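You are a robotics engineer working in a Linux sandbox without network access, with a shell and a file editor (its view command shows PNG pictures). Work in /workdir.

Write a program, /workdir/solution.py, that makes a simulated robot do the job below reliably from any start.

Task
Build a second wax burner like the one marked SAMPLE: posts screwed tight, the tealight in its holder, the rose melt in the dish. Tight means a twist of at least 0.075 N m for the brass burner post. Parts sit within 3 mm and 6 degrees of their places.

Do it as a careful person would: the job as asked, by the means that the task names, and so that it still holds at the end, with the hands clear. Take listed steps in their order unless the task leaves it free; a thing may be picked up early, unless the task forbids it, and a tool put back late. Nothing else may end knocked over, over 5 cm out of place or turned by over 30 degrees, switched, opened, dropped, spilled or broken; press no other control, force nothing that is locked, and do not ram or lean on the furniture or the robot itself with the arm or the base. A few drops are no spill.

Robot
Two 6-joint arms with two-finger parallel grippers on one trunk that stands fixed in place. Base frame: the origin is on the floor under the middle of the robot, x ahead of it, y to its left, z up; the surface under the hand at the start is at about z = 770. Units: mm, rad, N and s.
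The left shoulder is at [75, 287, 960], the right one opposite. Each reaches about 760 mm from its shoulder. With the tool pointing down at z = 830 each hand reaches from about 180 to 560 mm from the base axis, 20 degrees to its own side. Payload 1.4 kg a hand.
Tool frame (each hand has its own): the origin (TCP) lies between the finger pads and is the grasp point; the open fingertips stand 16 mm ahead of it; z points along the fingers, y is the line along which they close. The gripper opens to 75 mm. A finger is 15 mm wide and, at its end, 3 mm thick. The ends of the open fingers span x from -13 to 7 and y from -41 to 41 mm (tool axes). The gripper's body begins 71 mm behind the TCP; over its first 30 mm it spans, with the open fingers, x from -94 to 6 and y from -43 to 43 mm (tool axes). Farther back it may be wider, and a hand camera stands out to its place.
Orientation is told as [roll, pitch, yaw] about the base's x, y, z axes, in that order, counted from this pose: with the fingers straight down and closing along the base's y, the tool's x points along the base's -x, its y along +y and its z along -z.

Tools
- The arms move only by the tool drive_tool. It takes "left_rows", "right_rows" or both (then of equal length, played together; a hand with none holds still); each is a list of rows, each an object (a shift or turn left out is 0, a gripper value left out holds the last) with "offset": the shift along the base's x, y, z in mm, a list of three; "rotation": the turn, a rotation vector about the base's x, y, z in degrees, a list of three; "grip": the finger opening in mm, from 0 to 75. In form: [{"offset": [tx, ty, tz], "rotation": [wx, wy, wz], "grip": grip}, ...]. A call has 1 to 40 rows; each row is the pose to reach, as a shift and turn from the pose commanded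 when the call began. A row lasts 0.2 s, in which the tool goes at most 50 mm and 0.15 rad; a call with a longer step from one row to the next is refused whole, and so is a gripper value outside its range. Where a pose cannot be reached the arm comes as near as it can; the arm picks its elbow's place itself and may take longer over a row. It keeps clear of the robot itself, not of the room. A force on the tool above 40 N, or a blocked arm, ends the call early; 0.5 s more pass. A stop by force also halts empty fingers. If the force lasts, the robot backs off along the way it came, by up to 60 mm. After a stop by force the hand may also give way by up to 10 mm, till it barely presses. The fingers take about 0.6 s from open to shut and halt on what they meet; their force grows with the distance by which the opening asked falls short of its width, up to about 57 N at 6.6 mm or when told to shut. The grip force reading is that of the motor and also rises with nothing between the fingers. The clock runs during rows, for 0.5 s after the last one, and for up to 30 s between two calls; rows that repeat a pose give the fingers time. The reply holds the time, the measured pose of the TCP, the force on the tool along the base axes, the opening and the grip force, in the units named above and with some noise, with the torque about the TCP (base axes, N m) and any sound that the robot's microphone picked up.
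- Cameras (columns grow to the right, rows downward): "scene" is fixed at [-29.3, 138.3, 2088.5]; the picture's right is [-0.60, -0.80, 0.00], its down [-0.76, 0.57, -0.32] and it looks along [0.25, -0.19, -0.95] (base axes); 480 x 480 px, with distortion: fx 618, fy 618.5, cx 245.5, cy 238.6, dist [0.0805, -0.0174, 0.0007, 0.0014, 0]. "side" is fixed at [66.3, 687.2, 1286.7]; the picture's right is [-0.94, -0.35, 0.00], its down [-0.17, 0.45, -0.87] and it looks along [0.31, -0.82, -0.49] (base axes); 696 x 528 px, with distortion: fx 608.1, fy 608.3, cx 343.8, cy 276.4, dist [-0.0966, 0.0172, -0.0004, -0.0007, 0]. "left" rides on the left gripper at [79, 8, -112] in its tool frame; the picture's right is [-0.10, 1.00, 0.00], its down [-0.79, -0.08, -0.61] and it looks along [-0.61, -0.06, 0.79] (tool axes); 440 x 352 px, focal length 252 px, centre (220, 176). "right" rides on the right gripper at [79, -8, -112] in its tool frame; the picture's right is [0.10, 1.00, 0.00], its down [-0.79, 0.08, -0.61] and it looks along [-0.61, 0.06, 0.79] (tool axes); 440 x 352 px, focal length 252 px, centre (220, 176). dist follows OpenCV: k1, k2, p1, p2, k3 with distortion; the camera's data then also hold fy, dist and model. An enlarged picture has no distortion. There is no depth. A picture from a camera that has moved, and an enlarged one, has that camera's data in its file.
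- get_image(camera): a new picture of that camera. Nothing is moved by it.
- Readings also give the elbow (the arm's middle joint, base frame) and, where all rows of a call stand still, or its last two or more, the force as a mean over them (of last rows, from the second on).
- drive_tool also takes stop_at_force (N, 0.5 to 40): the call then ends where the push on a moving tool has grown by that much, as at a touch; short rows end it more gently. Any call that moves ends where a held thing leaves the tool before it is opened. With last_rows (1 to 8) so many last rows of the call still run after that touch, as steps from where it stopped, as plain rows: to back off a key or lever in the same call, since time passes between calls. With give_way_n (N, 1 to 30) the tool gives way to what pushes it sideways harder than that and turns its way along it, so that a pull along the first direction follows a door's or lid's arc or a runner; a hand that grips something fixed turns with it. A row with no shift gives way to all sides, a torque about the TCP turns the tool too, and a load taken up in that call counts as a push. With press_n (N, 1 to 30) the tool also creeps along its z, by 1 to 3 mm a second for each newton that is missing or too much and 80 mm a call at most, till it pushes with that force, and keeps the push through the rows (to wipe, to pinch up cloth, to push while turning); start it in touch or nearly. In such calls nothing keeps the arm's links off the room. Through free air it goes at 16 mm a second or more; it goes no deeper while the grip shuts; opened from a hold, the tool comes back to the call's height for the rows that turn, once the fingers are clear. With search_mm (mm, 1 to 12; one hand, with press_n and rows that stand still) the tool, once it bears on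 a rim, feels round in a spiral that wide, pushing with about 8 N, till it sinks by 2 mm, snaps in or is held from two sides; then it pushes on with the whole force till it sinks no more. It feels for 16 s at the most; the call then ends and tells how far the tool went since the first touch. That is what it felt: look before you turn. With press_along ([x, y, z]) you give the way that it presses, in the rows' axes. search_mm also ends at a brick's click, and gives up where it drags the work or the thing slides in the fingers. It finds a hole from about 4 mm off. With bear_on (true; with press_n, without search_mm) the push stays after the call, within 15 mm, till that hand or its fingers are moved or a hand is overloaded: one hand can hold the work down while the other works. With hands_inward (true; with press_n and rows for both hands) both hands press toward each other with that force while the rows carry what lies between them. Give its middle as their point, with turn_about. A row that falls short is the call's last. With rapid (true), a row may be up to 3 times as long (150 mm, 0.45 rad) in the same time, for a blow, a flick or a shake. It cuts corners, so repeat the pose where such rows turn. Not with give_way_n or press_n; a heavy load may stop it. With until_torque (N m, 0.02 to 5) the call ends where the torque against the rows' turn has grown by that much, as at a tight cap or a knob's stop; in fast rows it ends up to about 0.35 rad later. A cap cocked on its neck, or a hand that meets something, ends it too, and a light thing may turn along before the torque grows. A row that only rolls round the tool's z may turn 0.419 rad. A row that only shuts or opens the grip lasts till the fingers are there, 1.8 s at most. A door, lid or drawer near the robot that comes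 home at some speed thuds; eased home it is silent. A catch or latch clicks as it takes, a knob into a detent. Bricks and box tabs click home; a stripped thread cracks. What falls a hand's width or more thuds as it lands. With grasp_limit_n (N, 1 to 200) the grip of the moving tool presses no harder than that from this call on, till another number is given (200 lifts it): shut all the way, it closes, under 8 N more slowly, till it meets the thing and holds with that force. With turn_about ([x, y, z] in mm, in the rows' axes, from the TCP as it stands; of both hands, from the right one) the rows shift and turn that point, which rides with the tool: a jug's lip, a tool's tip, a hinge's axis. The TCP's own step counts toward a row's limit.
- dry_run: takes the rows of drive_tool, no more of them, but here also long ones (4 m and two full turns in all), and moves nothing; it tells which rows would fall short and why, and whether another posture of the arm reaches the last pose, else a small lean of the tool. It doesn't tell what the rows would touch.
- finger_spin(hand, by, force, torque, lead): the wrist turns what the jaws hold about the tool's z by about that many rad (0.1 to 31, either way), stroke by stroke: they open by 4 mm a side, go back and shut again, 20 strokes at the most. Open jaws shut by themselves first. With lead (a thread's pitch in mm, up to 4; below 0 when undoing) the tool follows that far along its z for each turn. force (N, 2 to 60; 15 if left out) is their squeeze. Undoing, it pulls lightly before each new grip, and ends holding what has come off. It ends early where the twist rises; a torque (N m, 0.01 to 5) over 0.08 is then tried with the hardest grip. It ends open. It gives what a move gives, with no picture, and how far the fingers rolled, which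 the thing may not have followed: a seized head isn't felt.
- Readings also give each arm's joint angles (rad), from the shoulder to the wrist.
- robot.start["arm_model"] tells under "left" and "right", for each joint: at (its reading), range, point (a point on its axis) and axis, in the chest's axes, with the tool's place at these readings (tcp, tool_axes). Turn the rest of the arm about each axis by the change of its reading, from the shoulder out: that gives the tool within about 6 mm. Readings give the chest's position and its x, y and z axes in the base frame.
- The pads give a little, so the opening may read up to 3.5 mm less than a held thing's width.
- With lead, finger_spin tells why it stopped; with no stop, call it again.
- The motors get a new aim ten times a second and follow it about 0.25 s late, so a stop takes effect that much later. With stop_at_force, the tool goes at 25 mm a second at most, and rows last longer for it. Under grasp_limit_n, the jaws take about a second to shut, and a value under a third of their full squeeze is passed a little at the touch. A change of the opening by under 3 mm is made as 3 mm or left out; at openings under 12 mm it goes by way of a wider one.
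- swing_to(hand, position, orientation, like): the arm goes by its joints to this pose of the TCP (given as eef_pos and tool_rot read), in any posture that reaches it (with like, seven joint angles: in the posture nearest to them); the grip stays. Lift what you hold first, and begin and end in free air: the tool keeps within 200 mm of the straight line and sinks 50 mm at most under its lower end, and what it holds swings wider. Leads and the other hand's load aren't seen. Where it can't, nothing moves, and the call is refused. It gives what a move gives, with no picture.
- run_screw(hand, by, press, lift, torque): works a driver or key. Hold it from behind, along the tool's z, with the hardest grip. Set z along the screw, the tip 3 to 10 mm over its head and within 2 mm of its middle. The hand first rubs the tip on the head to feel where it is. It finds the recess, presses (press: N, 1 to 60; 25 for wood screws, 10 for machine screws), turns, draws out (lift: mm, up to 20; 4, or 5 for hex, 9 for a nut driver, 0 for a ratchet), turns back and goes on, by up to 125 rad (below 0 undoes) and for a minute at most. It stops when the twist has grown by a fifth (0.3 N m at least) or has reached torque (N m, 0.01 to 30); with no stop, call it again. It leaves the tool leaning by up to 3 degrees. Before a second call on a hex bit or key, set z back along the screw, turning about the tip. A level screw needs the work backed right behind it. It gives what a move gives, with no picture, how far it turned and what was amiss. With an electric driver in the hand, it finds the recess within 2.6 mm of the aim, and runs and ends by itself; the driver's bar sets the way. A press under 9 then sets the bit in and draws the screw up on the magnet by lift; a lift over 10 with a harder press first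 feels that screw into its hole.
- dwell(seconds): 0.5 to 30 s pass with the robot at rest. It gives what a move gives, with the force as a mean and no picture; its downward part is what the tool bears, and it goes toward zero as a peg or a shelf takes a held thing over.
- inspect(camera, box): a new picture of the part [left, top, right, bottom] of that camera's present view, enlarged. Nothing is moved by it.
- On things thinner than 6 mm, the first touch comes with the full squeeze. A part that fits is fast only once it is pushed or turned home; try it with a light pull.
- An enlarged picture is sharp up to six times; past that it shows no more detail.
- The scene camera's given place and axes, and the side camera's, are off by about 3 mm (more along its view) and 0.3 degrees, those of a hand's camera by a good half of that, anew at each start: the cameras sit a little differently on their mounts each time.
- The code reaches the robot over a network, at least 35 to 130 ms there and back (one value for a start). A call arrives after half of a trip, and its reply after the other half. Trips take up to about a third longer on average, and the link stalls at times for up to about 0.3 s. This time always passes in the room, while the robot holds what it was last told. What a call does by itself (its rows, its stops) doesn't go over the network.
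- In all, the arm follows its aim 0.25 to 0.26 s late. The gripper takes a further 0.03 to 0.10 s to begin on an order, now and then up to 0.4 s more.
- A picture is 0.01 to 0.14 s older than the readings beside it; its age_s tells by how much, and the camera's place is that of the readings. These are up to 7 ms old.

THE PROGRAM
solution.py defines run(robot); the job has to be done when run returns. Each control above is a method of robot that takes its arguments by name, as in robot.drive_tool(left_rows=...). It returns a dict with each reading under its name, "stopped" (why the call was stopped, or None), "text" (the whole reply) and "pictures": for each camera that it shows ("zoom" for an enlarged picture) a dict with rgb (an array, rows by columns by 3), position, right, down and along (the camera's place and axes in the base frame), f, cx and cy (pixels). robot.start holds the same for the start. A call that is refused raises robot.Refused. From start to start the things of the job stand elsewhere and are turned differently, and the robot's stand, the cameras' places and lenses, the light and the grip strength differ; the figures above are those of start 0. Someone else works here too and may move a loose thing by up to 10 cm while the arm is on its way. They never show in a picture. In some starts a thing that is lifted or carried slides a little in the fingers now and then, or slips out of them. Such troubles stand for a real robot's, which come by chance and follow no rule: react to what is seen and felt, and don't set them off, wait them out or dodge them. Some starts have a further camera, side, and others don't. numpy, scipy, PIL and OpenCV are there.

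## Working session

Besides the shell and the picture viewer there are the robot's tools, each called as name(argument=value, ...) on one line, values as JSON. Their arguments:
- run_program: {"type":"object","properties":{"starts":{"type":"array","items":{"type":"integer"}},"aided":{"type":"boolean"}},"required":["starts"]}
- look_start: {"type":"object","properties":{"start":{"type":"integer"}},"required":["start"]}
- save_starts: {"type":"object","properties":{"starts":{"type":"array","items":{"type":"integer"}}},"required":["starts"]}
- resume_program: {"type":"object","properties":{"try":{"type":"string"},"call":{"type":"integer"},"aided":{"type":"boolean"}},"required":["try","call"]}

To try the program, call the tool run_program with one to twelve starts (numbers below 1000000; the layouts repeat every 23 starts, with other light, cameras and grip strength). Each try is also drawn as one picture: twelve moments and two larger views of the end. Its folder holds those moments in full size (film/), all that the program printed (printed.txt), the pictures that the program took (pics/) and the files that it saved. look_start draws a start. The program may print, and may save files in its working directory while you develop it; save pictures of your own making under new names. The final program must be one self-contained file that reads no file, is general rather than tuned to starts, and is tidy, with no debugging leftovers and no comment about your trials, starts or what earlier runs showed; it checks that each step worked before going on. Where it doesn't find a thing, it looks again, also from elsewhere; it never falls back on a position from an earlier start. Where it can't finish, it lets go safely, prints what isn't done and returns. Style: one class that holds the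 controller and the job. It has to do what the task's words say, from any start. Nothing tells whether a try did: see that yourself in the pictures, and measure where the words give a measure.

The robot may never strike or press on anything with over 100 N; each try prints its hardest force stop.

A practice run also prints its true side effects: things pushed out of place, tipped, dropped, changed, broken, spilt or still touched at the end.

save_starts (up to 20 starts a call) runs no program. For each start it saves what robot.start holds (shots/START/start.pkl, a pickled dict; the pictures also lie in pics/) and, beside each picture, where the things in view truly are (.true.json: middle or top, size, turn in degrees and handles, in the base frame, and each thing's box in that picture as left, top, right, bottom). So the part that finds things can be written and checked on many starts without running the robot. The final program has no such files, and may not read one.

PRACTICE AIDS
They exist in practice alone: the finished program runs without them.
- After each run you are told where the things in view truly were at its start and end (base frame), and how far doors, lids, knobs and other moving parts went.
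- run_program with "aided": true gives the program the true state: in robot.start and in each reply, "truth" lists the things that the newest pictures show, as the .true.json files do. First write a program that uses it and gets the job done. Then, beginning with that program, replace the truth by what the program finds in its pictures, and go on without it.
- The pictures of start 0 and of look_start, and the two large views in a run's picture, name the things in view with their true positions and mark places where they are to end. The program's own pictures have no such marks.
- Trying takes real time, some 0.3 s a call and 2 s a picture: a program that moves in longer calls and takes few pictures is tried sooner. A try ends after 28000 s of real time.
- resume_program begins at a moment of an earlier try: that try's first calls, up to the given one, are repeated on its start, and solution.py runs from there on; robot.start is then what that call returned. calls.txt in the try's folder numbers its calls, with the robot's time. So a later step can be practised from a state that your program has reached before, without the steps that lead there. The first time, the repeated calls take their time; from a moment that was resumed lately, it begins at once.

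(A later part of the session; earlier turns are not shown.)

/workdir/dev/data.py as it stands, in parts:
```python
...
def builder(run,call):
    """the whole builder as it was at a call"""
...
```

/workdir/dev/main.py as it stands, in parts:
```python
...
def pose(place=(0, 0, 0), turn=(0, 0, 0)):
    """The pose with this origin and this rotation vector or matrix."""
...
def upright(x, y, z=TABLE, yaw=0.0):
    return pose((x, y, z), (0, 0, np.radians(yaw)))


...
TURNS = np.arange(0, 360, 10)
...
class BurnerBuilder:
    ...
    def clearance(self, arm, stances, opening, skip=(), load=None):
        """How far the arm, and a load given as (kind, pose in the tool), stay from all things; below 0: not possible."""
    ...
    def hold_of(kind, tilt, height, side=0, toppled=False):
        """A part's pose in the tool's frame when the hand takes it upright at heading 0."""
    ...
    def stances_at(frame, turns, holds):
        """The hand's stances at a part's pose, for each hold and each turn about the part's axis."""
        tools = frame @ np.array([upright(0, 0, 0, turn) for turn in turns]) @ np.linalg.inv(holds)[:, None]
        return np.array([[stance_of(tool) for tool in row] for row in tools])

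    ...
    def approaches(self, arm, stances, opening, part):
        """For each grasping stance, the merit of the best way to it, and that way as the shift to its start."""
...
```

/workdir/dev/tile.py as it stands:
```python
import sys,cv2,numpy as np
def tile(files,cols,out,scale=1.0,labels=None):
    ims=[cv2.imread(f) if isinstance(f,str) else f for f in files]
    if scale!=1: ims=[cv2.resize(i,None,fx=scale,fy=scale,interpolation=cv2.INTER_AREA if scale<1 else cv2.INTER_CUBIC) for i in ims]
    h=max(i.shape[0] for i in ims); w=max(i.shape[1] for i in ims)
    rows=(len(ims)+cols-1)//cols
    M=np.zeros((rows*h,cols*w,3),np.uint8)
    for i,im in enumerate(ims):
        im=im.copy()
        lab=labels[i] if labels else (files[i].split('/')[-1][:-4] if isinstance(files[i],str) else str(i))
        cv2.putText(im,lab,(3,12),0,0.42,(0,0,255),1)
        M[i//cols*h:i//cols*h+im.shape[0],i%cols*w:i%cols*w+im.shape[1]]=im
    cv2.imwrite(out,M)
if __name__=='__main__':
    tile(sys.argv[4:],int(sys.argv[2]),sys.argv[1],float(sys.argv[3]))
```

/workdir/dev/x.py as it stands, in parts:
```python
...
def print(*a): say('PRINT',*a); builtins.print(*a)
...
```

```bash
cd /workdir/dev; ./mk; cat > /tmp/q.py <<'E'
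from data import *
j=builder('050_start1112',854); r=j.parts['rose']
for n,p in j.parts.items(): print(n,p.pose[:3,3].round(),p.carrier and p.carrier.name)
for label in ('all','no ring'):
    if label!='all':
        for n in('ring','dish'): j.parts[n].carrier=None; j.parts[n].pose=upright(400,-300)
    for tilts in [(15,5,25,35,40,47,53),(62,70)]:
      holds=np.array([j.hold_of('rose',t,16) for t in tilts]); st=j.stances_at(r.pose,TURNS,holds)
      for arm in j.arms:
        there=j.clearance(arm,st,45,{'counter','rose'}); m,w=j.approaches(arm,st,45,r)
        print(label,arm.name,tilts,there.max(1).round(1),st[np.arange(len(tilts)),there.argmax(1),3].round(),m.max(1).round(1))
E
PYTHONPATH=.:$PYTHONPATH python3 /tmp/q.py;  ./lg ../runs/050_start1112 | grep -E ' base ' | awk '{print $2,$NF}' | tr '\n' ';' | cut -c1-1500
```

```text
2045 solution.py
sample [ 632. -229.  770.] None
base [357. 133. 771.] None
block [544. 149. 768.] None
post 1 [380.  93. 791.] base
post 2 [381. 173. 791.] base
post 3 [311. 134. 791.] base
dish [359. 133. 875.] ring
holder [356. 134. 787.] base
tealight [357. 135. 792.] holder
rose [442. 163. 770.] None
ring [359. 133. 876.] base
all left (15, 5, 25, 35, 40, 47, 53) [ -8.5   0.2 -13.5  -7.3  -5.2  -3.6   4.1] [  40.   50. -130. -120. -110. -100. -110.] [-inf -inf -inf -inf -inf -inf -inf]
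all right (15, 5, 25, 35, 40, 47, 53) [-99.  -99.  -99.  -19.4 -15.1 -15.3 -11.5] [  0.   0.   0.  90. 100. 100. 110.] [-inf -inf -inf -inf -inf -inf -inf]
all left (62, 70) [-73.1 -99. ] [60. 70.] [-inf -inf]
all right (62, 70) [-73. -99.] [ 90. 120.] [-inf -inf]
no ring left (15, 5, 25, 35, 40, 47, 53) [15.3 23.2 10.3  4.9  4.4  3.3  4.1] [  30.   20.  -10.   60.   60. -110. -110.] [14.   9.1 10.1  2.9  2.4 -inf  1.2]
no ring right (15, 5, 25, 35, 40, 47, 53) [-99.  -99.  -99.    4.9   4.4   2.2   0.2] [  0.   0.   0.  60.  60.  50. 110.] [-inf -inf -inf  4.7  4.2 -inf -inf]
no ring left (62, 70) [-73.1 -99. ] [60. 70.] [-inf -inf]
no ring right (62, 70) [-73. -99.] [ 90. 120.] [-inf -inf]
6 2.1;8 2.5;10 3.0;12 2.8;14 2.0;16 2.4;18 2.9;20 2.6;22 3.1;24 2.9;27 4.0;29 4.1;31 3.7;33 1.9;35 3.7;37 3.9;39 3.9;41 3.9;43 3.5;75 1.5;78 1.5;91 1.7;94 1.8;96 2.1;98 2.0;100 1.7;102 1.9;104 2.1;106 2.0;108 1.8;112 1.9;114 1.6;116 1.7;118 1.5;120 1.7;122 1.7;124 1.6;126 1.4;144 1.6;148 1.9;159 2.0;165 1.8;184 1.9;192 1.8;207 1.5;212 1.6;217 1.8;224 0.9;234 0.9;242 1.4;250 1.6;256 1.8;263 1.0;269 0.8;281 0.7;285 0.0;287 0.0;289 0.2;292 0.9;298 0.5;300 0.6;302 0.4;305 0.6;312 -11.0;314 -40.3;317 -40.0;337 -39.4;345 -39.3;363 -40.1;368 -40.3;371 -40.3;379 -40.8;386 -40.1;392 -40.2;398 -40.4;405 -40.3;411 -40.5;417 -41.9;424 -42.0;434 -42.8;436 -42.8;438 -42.9;441 -42.3;446 -42.6;448 -42.8;450 -42.9;453 -42.4;457 -42.7;459 -56.5;462 -56.2;484 -56.0;491 -56.1;506 -57.1;509 -57.3;522 -57.2;528 -57.0;534 -57.0;541 -57.1;548 -57.2;554 -58.0;560 -58.4;567 -58.7;575 -59.0;579 -59.1;581 -59.2;583 -59.4;586 -59.2;591 -59.1;593 -59.3;595 -59.3;598 -59.2;602 -59.7;605 -59.2;609 -60.5;612 -60.5;679 -60.2;687 -60.2;696 -60.1;719 -60.3;731 -60.2;752 -60.2;759 -60.7;771 -60.8;777 -60.5;
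```

```bash
cd /workdir; wc -l src/*.py solution.py; cat src/f_job.py
```

```text
   240 src/a_geometry.py
   438 src/b_vision.py
   319 src/c_motion.py
   321 src/d_finding.py
   247 src/e_planning.py
   480 src/f_job.py
  2045 solution.py
  4090 total

    # ------------------------------------------------------------ handling

    def stance_on(self, frame, turn, hold):
        return self.stances_at(frame, [turn], hold[None])[0, 0]

    def sight(self, arm, part):
        """Measures a part that is about to be taken, after the thing that it stands in."""
        guide = part.carrier or part
        view = self.keep_sight(arm, guide)
        if guide.kind == 'block':
            seen = fit(view, SHAPES[part.kind], part.pose, (1.5, 1.5, 0.5, 0.5, 0.5, 0.01), self.covers(view, part), 3)
            if seen.match > 0.5:
                part.pose, part.local = seen.pose, inverse(guide.pose) @ seen.pose
        return view

    def reach(self, part, planner, opening, shares=(0.4, 0)):
        """Brings open fingers round a part by a plan, which is made anew if the part has been moved; gives the plan.

        The hand looks before each leg of the approach; shares: how much of the approach is left after each.
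        """
        def grasp():
            return self.stance_on(self.resting(part), plan.turn, plan.hold)

        for _ in range(4):
            plan = planner()
            if plan is None:
                raise Trouble(f'no hand can take hold of the {part.name} as needed')
            planned = grasp()
            self.travel(plan.arm, shifted(planned, plan.way), opening)
            for share in shares:
                self.sight(plan.arm, part)
                if np.linalg.norm(grasp() - planned) > 8:
                    self.go(plan.arm, [shifted(planned, plan.way)], step=12)
                    break
                self.settle(plan.arm, shifted(grasp(), share * plan.way), 0.8 + share)
            else:
                return plan
        raise Trouble(f'the {part.name} does not stay in its place')

    def clasp(self, arm, kind):
        handling = HANDLING[kind]
        self.set_grip(arm, 0, handling.force)
        if not -4.5 < arm.opening - handling.width < 3.5:
            self.set_grip(arm, handling.opening)
            raise Trouble(f'the fingers did not close on the {kind}')

    def pick(self, part, seat):
        plan = self.reach(part, lambda: self.plan_transfer(part, seat), HANDLING[part.kind].opening)
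        arm = plan.arm
        self.clasp(arm, part.kind)
        arm.load, arm.hold = part, plan.hold @ upright(0, 0, 0, -plan.turn if part.kind == 'ring' else 0)
        arm.hold[:3:2, 3] = carry(inverse(self.tool(arm)), self.resting(part)[:3, 3])[::2]
        arm.origin = [] if part.carrier or self.is_askew(part) else [Record(carrier=None, local=self.resting(part))]
        part.pose = part.carrier = None
        start = self.stance(arm)
        for rise in np.linspace(0, LIFT.get(part.kind, 16) + 2, 4)[1:]:
            self.go(arm, [shifted(start, (0, 0, rise))], step=4)
        self.measure_hold(arm, fresh=True)
        return arm

    def measure_hold(self, arm, fresh=False):
        """Looks how a part lies in the fingers: freshly taken it may lie a little off, later it may have slid down or swung."""
        part, model = arm.load, SHAPES[arm.load.kind]
        view = self.close_up(arm, part, self.tool(arm) @ arm.hold, 32 if part.kind == 'post' else 14)
        covers, doubt = self.covers(view, part), 1.3 if fresh else 0.3
        spread = {'ring': (2, 2, 2, 2, 2, 2), 'rose': (doubt, 0.7, 1.3, 0.3, 1, 0.01),
                  'post': (1, 0.7, 2, 0.5, 2, 0.01)}.get(part.kind, (doubt, 0.7, 1.3, 0.5, 2.5, 0.01))

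        def judged(guess, bonus):
            seen = fit(view, model, guess, spread, covers, 2.5)
            return seen.match * painted(view, model, seen.pose, covers) + bonus, seen.pose

        def slid(swing):
            guess = view.tool @ pose(turn=(0, np.radians(swing), 0)) @ arm.hold
            tip = SHAPES['post foot'] if part.kind == 'post' else model
            return judged(slide(view, tip, guess, box([0], [0], np.arange(-28, 5, 0.5)), covers), -abs(swing) / 100)

        results = [judged(view.tool @ arm.hold, 0.05 if fresh or part.kind == 'rose' else -0.03), slid(0)]
        if max(score for score, _ in results) < 0.55:
            results += [slid(swing) for swing in (-5, 5, -10, 10, -16, 16)]
        score, frame = max(results, key=lambda pair: pair[0])
        if score < 0.3:
            raise Trouble(f'the {part.name} does not show in the fingers')
        arm.hold = inverse(view.tool) @ frame

    def put(self, arm, seat):
        """Lowers the part in a hand into a seat, lets go, and lifts the hand clear."""
        part, turn, top = arm.load, self.turn_to_put(arm, seat), self.stages(arm.load.kind, seat)[0]
        if turn is None:
            raise Trouble(f'the {part.name} cannot be put down as it is held')

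        def above(height):
            return shifted(self.stance_on(self.place_of(seat), turn, arm.hold), (0, 0, height))

        self.travel(arm, above(top))
        try:
            self.descend(arm, seat, above)
        except Trouble:
            if not seat.carrier:
                self.let_go(arm)
            raise
        drop = self.drop_height(part.kind, arm.hold, seat)
        if HANDLING[part.kind].sway or not seat.carrier:
            self.go(arm, [above(drop - 1)], step=1, in_touch=True)
        self.set_grip(arm, HANDLING[part.kind].width + RELEASE)
        arm.load = None
        self.attach(part, seat)
        self.settle(arm, above(drop + 4), 1.2, 2, 3)
        self.go(arm, [above(top)], step=8)

    def descend(self, arm, seat, above):
        """Takes a part down into a seat, looking at both on the way; above gives the stance for a height over the seat."""
        part, stages = arm.load, self.stages(arm.load.kind, seat)
        for height in stages:
            planned = above(height)
            self.settle(arm, planned, 1.2)
            if seat.carrier:
                self.keep_sight(arm, self.guide_of(seat))
            self.measure_hold(arm)
            if np.linalg.norm((above(height) - planned)[:3]) > 14:
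                raise Trouble(f'the place for the {part.name} has shifted')
            self.settle(arm, above(height), 0.8)
        close_fit = seat.carrier and HANDLING[part.kind].sway
        if not (self.lower if not close_fit else self.thread_on if part.kind == 'post' else self.press_in)(arm, seat, above):
            if seat.carrier:
                self.go(arm, [above(stages[0])], step=5)
            raise Trouble(f'the {part.name} does not go into its place')

    def let_go(self, arm):
        """Lowers a part whose hold is in doubt till it bears on something, and leaves it there to be looked for."""
        part, start = arm.load, self.stance(arm)
        depth = carry(self.tool(arm), finger_points(arm.opening))[:, 2].min() - TABLE - 3
        for height in np.arange(0, -depth, -4.0) if self.is_gripping(arm) else ():
            if self.move(arm, [shifted(start, (0, 0, height))], step=2) or self.stance(arm)[2] > start[2] + height + 5:
                break
        self.set_grip(arm, HANDLING[part.kind].width + RELEASE)
        part.pose, arm.load = levelled(self.tool(arm) @ arm.hold, TABLE), None
        self.lost.append(part)

    def is_gripping(self, arm):
        return self.readings[arm.name + '_opening'] > HANDLING[arm.load.kind].width - 6

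    def lower(self, arm, seat, above):
        """Takes a part down the last bit, till it all but touches; tells whether it gets there."""
        drop = self.drop_height(arm.load.kind, arm.hold, seat)
        for height, tries in ((7, 3), (2, 7 if seat.carrier else 3)):
            miss = self.settle(arm, above(drop + height), 0.7, tries, 2)
        return miss[2] < 2.5 and not (seat.carrier and np.linalg.norm(miss[:2]) > 1.6)

    def press_in(self, arm, seat, above):
        """Presses a part into a close fit, circling a little; tells whether it has gone in.

        Pressing pushes the hand a little away from its shoulder. A part that is seen to ride on the rim is lifted,
        and its miss corrects the next try.
        """
        part, circling = arm.load, HANDLING[arm.load.kind].sway
        correction = -1.3 * unit(np.degrees(self.read_angles(arm, self.read_pose(arm))[0]))
        short = max(0, self.drop_height(part.kind, arm.hold, seat) - 1)
        for _ in range(8):
            self.settle(arm, shifted(above(circling[0] + 2), correction), 0.8, 4, 3)
            self.go(arm, [shifted(above(0), correction + shift) for shift in sway(*circling)], in_touch=True)
            view = self.keep_sight(arm, self.guide_of(seat))
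            spread = (2, 2, 2, 2, 2, 2 if part.kind == 'ring' else 0.01)
            foot = fit(view, SHAPES[part.kind], view.tool @ arm.hold, spread, self.covers(view, part), 3).pose[:3, 3]
            goal = self.place_of(seat)[:3, 3] + [0, 0, short]
            miss, ray = sighted_miss(view.camera[:3, 3], foot, goal)
            if np.linalg.norm(miss) < 2.2 and np.linalg.norm(foot - goal) < 3:
                return True
            miss = (miss + ray * max(3, (foot - goal)[2])) * [1, 1, 0]
            correction -= 0.7 * miss * min(1, 3 / np.linalg.norm(miss))
        return False

    def find_stud(self, arm, seat, reach):
        """Measures the base by the stud under a held post; gives the view, the stud's top, and whether it showed."""
        view = self.snap(arm, self.place_of(seat)[:3, 3] + [0, 0, 6], 32)
        model, covers = SHAPES['stud'], self.covers(view, self.base)
        base = fit(view, self.looks_of(self.base), self.base.pose, (2, 2, 0.3, 0.1, 0.1, 0.01), covers, 4).pose
        stud, shifts = base @ upright(*seat.local[:2, 3], 0), grid(reach, reach, 0.4)
        guess = pose(shifts[np.argmax(edge_scores(view, model, stud, shifts, 0.25, covers))]) @ stud
        seen = fit(view, model, guess, (0.7, 0.7, 0.01, 0.01, 0.01, 0.01), covers, 1.2)
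        if seen.match > 0.65:
            stud, ways = seen.pose, (seat.local[:2, 3], carry(inverse(base), seen.pose[:3, 3]))
            base = base @ pose(turn=(0, 0, np.diff([np.arctan2(way[1], way[0]) for way in ways])[0]))
        self.note(self.base, base)
        return view, carry(stud, (0, 0, STUD_TOP)), seen.match > 0.65

    def thread_on(self, arm, seat, above):
        """Lowers a post onto a stud, circling a little as it presses; tells whether it has sunk onto it.

        A post that has sunk looks nearer to the camera than the stud; any other miss corrects the next try.
        """
        if not self.find_stud(arm, seat, 5)[2]:
            return False
        self.settle(arm, above(13), 1.0)
        shifts, correction = [(0, 0, 13), (0, 0, 13), *sway(*HANDLING['post'].sway)], np.zeros(3)
        for _ in range(6):
            self.go(arm, [shifted(above(0), correction + shift) for shift in shifts], in_touch=True)
            view, top, _ = self.find_stud(arm, seat, 0)
            foot = fit(view, SHAPES['post'], view.tool @ arm.hold, (1, 1, 3, 1, 2, 0.01), reach=3).pose[:3, 3]
            miss, ray = sighted_miss(view.camera[:3, 3], foot, top)
            sunk = miss[:2] @ ray[:2] / (ray[:2] @ ray[:2])
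            aside = np.linalg.norm((miss - sunk * ray)[:2])
            if 3.6 < sunk < 8 and aside < 1.2 and foot[2] < top[2] - 2.5:
                return True
            if aside > 0.8 or not 0.5 < sunk < 3.6:
                correction -= 0.7 * miss * min(1, 4 / np.linalg.norm(miss))
        return False

    @staticmethod
    def guide_of(seat):
        """The part by which a seat is measured."""
        return seat.carrier.carrier if seat.carrier.kind == 'holder' else seat.carrier

    def bring(self, part, seat):
        """Takes a part to a seat, by way of spots on the counter where no single hold does well; gives the arm that put it.

        A part that is still held after a setback goes on as it is; after the next one it is taken anew.
        """
        for arm in self.arms:
            if arm.load is part and len(self.setbacks) % 2 and self.turn_to_put(arm, seat) is not None:
                break
            self.set_down(arm)
        else:
            for _ in range(2):
                plan = self.plan_transfer(part, seat)
                if plan and (plan.merit > FAIR or part.kind == 'post'):
                    break
                if not self.set_aside(part, [part.pose, self.place_of(seat)], seat, plan.merit + 6 if plan else -np.inf):
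                    break
            arm = self.pick(part, seat)
        self.put(arm, seat)
        return arm

    def set_aside(self, part, near, onward=None, least=-np.inf):
        """Moves a part to a free spot on the counter; tells whether there is one."""
        seat = self.plan_stop(part, near, onward, least)
        if seat:
            self.put(self.pick(part, seat), seat)
        return bool(seat)

    def set_down(self, arm):
        """Puts what a hand holds, if anything, on the bare counter."""
        if arm.load:
            near = [self.tool(arm)]
            for seat in self.free_seats(arm.load, near) + arm.origin + self.free_seats(arm.load, near, True):
                if self.turn_to_put(arm, seat) is not None:
                    return self.put(arm, seat)
            self.let_go(arm)
            raise Trouble(f'there is no free spot for the {self.lost[-1].name}')

    def nudge(self, part, seat):
        """Slides a part to the middle of a wide seat by closing the fingers on it there; gives the arm."""
        off, opening = (part.pose - self.place_of(seat))[:3, 3], HANDLING[part.kind].width + RELEASE
        self.attach(part, seat)
        plan = self.reach(part, lambda: self.plan_nudge(part, off, opening), opening, (0.45, 0.2, 0.08, 0))
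        self.set_grip(plan.arm, 0, HANDLING[part.kind].force)
        self.set_grip(plan.arm, opening)
        self.go(plan.arm, [shifted(self.stance(plan.arm), plan.way)], step=8)
        return plan.arm

    def attach(self, part, seat):
        part.carrier, part.local = seat.carrier, seat.local
        self.note(part, self.place_of(seat))

    def is_near(self, part, seat):
        """Whether a part that counts as loose has been seen in or next to a seat."""
        if part.pose is None or part.carrier:
            return False
        middles = [carry(frame, (0, 0, SHAPES[part.kind].height / 2)) for frame in (part.pose, self.place_of(seat))]
        return np.linalg.norm(middles[0] - middles[1]) < 7 and lean_of(part.pose) < (30 if part.kind == 'rose' else 8)

    def measure_seat(self, arm, part):
        """Looks how a part sits on its carrier; gives its pose in the frame of its seat, or None if it is not there."""
        view = self.keep_sight(arm, self.guide_of(part))
        model, starts = SHAPES['rose head' if part.kind == 'rose' else part.kind], [part.pose]
        spread = {'ring': (1.5, 1.5, 1.5, 2, 2, 2), 'post': (0.3, 0.3, 3, 1, 1, 0.01),
                  'rose': (2, 2, 0.3, 1, 1, 0.01)}.get(part.kind, (1.5, 1.5, 0.6, 2, 2, 0.01))
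        if part.kind != 'post':
            view = self.close_up(arm, part, part.pose, 10)
        if part.kind not in ('post', 'rose'):
            starts += [part.pose @ pose((0, 0, model.radius / 12), 0.08 * unit(way)) for way in range(0, 360, 60)]
        seen = max((fit(view, model, start, spread, self.covers(view, part), 3) for start in starts),
                   key=lambda one: one.match - lean_of(inverse(part.pose) @ one.pose) / 100)
        return inverse(part.pose) @ seen.pose if seen.match > 0.45 else None

    def sits(self, part, seat, arm=None):
        """Looks whether a part sits in a seat, with the hand that has put it there, if any; if not, it counts as loose."""
        before, middle = part.pose, np.array([0, 0, SHAPES[part.kind].height / 2])
        self.attach(part, seat)
        if arm is None or part.kind == 'rose':
            arm = self.visit(seat.carrier, arm, 0 if part.kind == 'rose' else 20)
        off = self.measure_seat(arm, part)
        allowed = (7, 7, 5) if SHAPES[part.kind].ragged else (2.6, 2.6, 2.2)
        if off is None or np.linalg.norm((carry(off, middle) - middle) / allowed) > 1 or lean_of(off) > 3.5:
            part.carrier, part.pose = None, before
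            return False
        self.attach(part, Record(carrier=seat.carrier, local=levelled(seat.local @ off, seat.local[2, 3])))
        return True

    # ------------------------------------------------------------ the steps of the job

    def draw_base_forward(self):
        """Pulls the base by a stud to a spot clear of the shelf, after taking things out of its way."""
        for arm in self.arms:
            self.set_down(arm)
        for _ in range(8):
            self.work = self.choose_work_spot()
            blockers = [part for part in self.blockers(self.work[:3, 3]) if part.kind not in FOOTPRINTS]
            if blockers:
                if not any(self.set_aside(part, [part.pose]) for part in sorted(blockers, key=lambda part: -SHAPES[part.kind].radius)):
                    raise Trouble(f'there is no free spot for the {blockers[0].name}')
            elif gap(self.work, self.base.pose) > 12:
                self.drag()
            else:
                return

    def drag(self):
        origin = self.base.pose
        plan = self.reach(self.base, lambda: self.plan_drag((self.work - self.base.pose)[:3, 3] * [1, 1, 0]), HANDLING['stud'].opening)
        arm, shift = plan.arm, (self.work - self.base.pose)[:3, 3] * [1, 1, 0]
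        if gap(origin, self.base.pose) < 8:
            self.clasp(arm, 'stud')
            start, origin = self.stance(arm), self.base.pose
            try:
                for share in np.linspace(0, 1, int(np.linalg.norm(shift) / 40) + 2)[1:]:
                    self.go(arm, [shifted(start, share * shift)], step=5)
                self.settle(arm, shifted(start, shift), 4, 2, 5)
            finally:
                self.note(self.base, pose((self.stance(arm) - start)[:3] * [1, 1, 0]) @ origin)
                self.set_grip(arm, HANDLING['stud'].opening)
        self.go(arm, [shifted(self.stance(arm), (0, 0, 30))], step=8)
        self.keep_sight(arm, self.base)

    def install(self, part):
        """Puts a part in its place, unless it is there, and checks that it sits."""
        carrier, height = SEATS[part.kind]
        carrier = self.parts[carrier]
        middle = -carrier.local[:2, 3] @ carrier.local[:2, :2] / 2 if part.kind == 'rose' else (0, 0)
        seat, part.carrier = Record(carrier=carrier, local=upright(*middle, height)), None
        arm = None if self.is_near(part, seat) and self.sits(part, seat) else self.bring(part, seat)
        for allowed in (1.3, 1.3, 1.8, 2.5):
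            if arm and not self.sits(part, seat, arm):
                self.lost.append(part)
                raise Trouble(f'the {part.name} does not sit right')
            if part.kind != 'rose' or gap(part.pose, self.place_of(seat)) < allowed:
                return
            arm = self.nudge(part, seat)
        raise Trouble(f'the {part.name} does not stay in the middle')

    def mount_post(self, stud):
        """Stands a post on a stud, unless one is there, and screws it tight."""
        seat = Record(carrier=self.base, local=upright(*stud, SEATS['post'][1] + THREAD))
        posts = [part for part in self.parts.values() if part.kind == 'post' and not part.done]
        post = next((post for post in posts if post.carrier is not self.parts['block']), None)
        if post is None:
            plans = [(self.plan_transfer(post, seat), post) for post in posts]
            post = max(plans, key=lambda pair: pair[0].merit if pair[0] else -np.inf)[1]
        if self.is_near(post, seat):
            self.attach(post, seat)
        if post.carrier is not self.base:
            self.bring(post, seat)
        self.screw(post, stud)
        post.done = True

    def measure_thread(self, arm, post, stud):
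        """How far a post still stands above the base."""
        off = self.measure_seat(arm, post)
        if off is None:
            self.lost.append(post)
            raise Trouble(f'{post.name} does not stand on its stud')
        left = post.local[2, 3] + off[2, 3] - SEATS['post'][1]
        post.local = upright(*stud, SEATS['post'][1] + np.clip(left, 0, THREAD + 2))
        self.note(self.base, self.base.pose)
        return left

    def screw(self, post, stud):
        """Turns a post down until it is tight.

        It is tight when the twist stops two strokes running, or when the heavy base turns along with it.
        Both take well over the twist asked for.
        """
        opening = HANDLING['post'].opening
        plan = self.reach(post, lambda: self.plan_strokes(post), opening)
        arm, heading, stops = plan.arm, yaw_of(post.pose) + plan.turn, 0

        def arc(start, end):
            turns = np.linspace(-start, -end, int(abs(end - start) / 10) + 2)
            return self.stances_at(upright(*post.pose[:3, 3], heading), turns, plan.hold[None])[0]

        def stroke(watched):
            """One clockwise stroke; tells whether the twist has stopped it, and how far the base went along."""
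            marks, before = np.linspace(0, plan.stroke, int(plan.stroke / 50) + 2 if watched else 2), yaw_of(self.base.pose)
            for start, end in zip(marks, marks[1:]):
                stopped = self.move(arm, arc(start, end)[1:], turn=8, in_touch=True, until_torque=TIGHT)
                if stopped and 'torque' not in stopped:
                    raise Trouble(f'the {arm.name} arm was stopped: {stopped}')
                guesses = [post.pose @ upright(0, 0, 0, -turn) @ inverse(post.local) for turn in range(0, 41, 8)]
                shown = (watched or stopped) and self.locate(arm, self.base, guesses, (4, 4, 3, 1.5, 1.5, 2))
                along = wrap(before - yaw_of(self.base.pose))
                if stopped or not shown or along > 14:
                    break
            return bool(stopped), along

        for _ in range(int(360 * (THREAD / PITCH + 3) / plan.stroke)):
            left = self.measure_thread(arm, post, stud)
            self.settle(arm, arc(0, 0)[0], 0.9)
            self.clasp(arm, 'post')
            try:
                stopped, along = stroke(left < 0.5 or stops)
            finally:
                self.set_grip(arm, opening)
            stops = stops + 1 if stopped else 0
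            if stops == 2 or along > (5 if stopped else 14):
                self.go(arm, [shifted(self.stance(arm), (0, 0, 30))], step=8)
                if self.measure_thread(arm, post, stud) > 1.3:
                    raise Trouble(f'{post.name} is tight before it is down')
                post.local = upright(*stud, SEATS['post'][1])
                return
            self.go(arm, arc(wrap(arc(0, 0)[0, 3] - self.stance(arm)[3]), 0), turn=8)
        raise Trouble(f'{post.name} does not get tight')

    def retire(self, arm):
        self.set_down(arm)
        self.park(arm)

    # ------------------------------------------------------------ the whole job

    def persist(self, step, *arguments):
        """Does a step; after trouble it takes stock and tries again in another way."""
        self.setbacks = []
        for remaining in range(5, -1, -1):
            try:
                self.take_stock()
                return step(*arguments)
            except (Trouble, self.robot.Refused):
                if not remaining:
                    raise
                if self.busy:
                    self.setbacks.append((self.busy, self.stance(self.busy)))

    def take_stock(self):
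        """Notes what has left the fingers, and looks for all that is lost."""
        for arm in self.arms:
            arm.opening = self.readings[arm.name + '_opening']
            if arm.load and not self.is_gripping(arm):
                self.let_go(arm)
        while self.lost:
            part = self.lost[0]
            last, part.carrier = part.pose, None
            try:
                self.search([part], last[:2, 3], fallen=part.kind in SEATS)
            finally:
                self.note(part, last if part.pose is None else part.pose)
            self.lost.pop(0)

    def build(self):
        steps = [('measuring the arms', self.learn_arms), ('finding the parts', self.find_things),
                 ('making room for the work', self.draw_base_forward),
                 ('measuring the arms at the work', self.calibrate, 8, (4, 4, 4, 1, 1, 2)),
                 ('the holder', self.install, self.parts['holder']),
                 *[(f'post {number}', self.mount_post, stud) for number, stud in enumerate(STUDS, 1)],
                 *[(f'the {name}', self.install, self.parts[name]) for name in ('tealight', 'ring', 'dish', 'rose')]]
        try:
            while steps:
                self.persist(*steps[0][1:])
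                steps.pop(0)
            print('The wax burner is built.')
        except Exception as trouble:
            print(f'Stopped: {trouble}. Not done:', ', '.join(step[0] for step in steps))
        self.lost = []
        for arm in self.arms:
            try:
                self.persist(self.retire, arm)
            except Exception as trouble:
                print(f'The {arm.name} hand is not clear: {trouble}.')


def run(robot):
    BurnerBuilder(robot).build()
```

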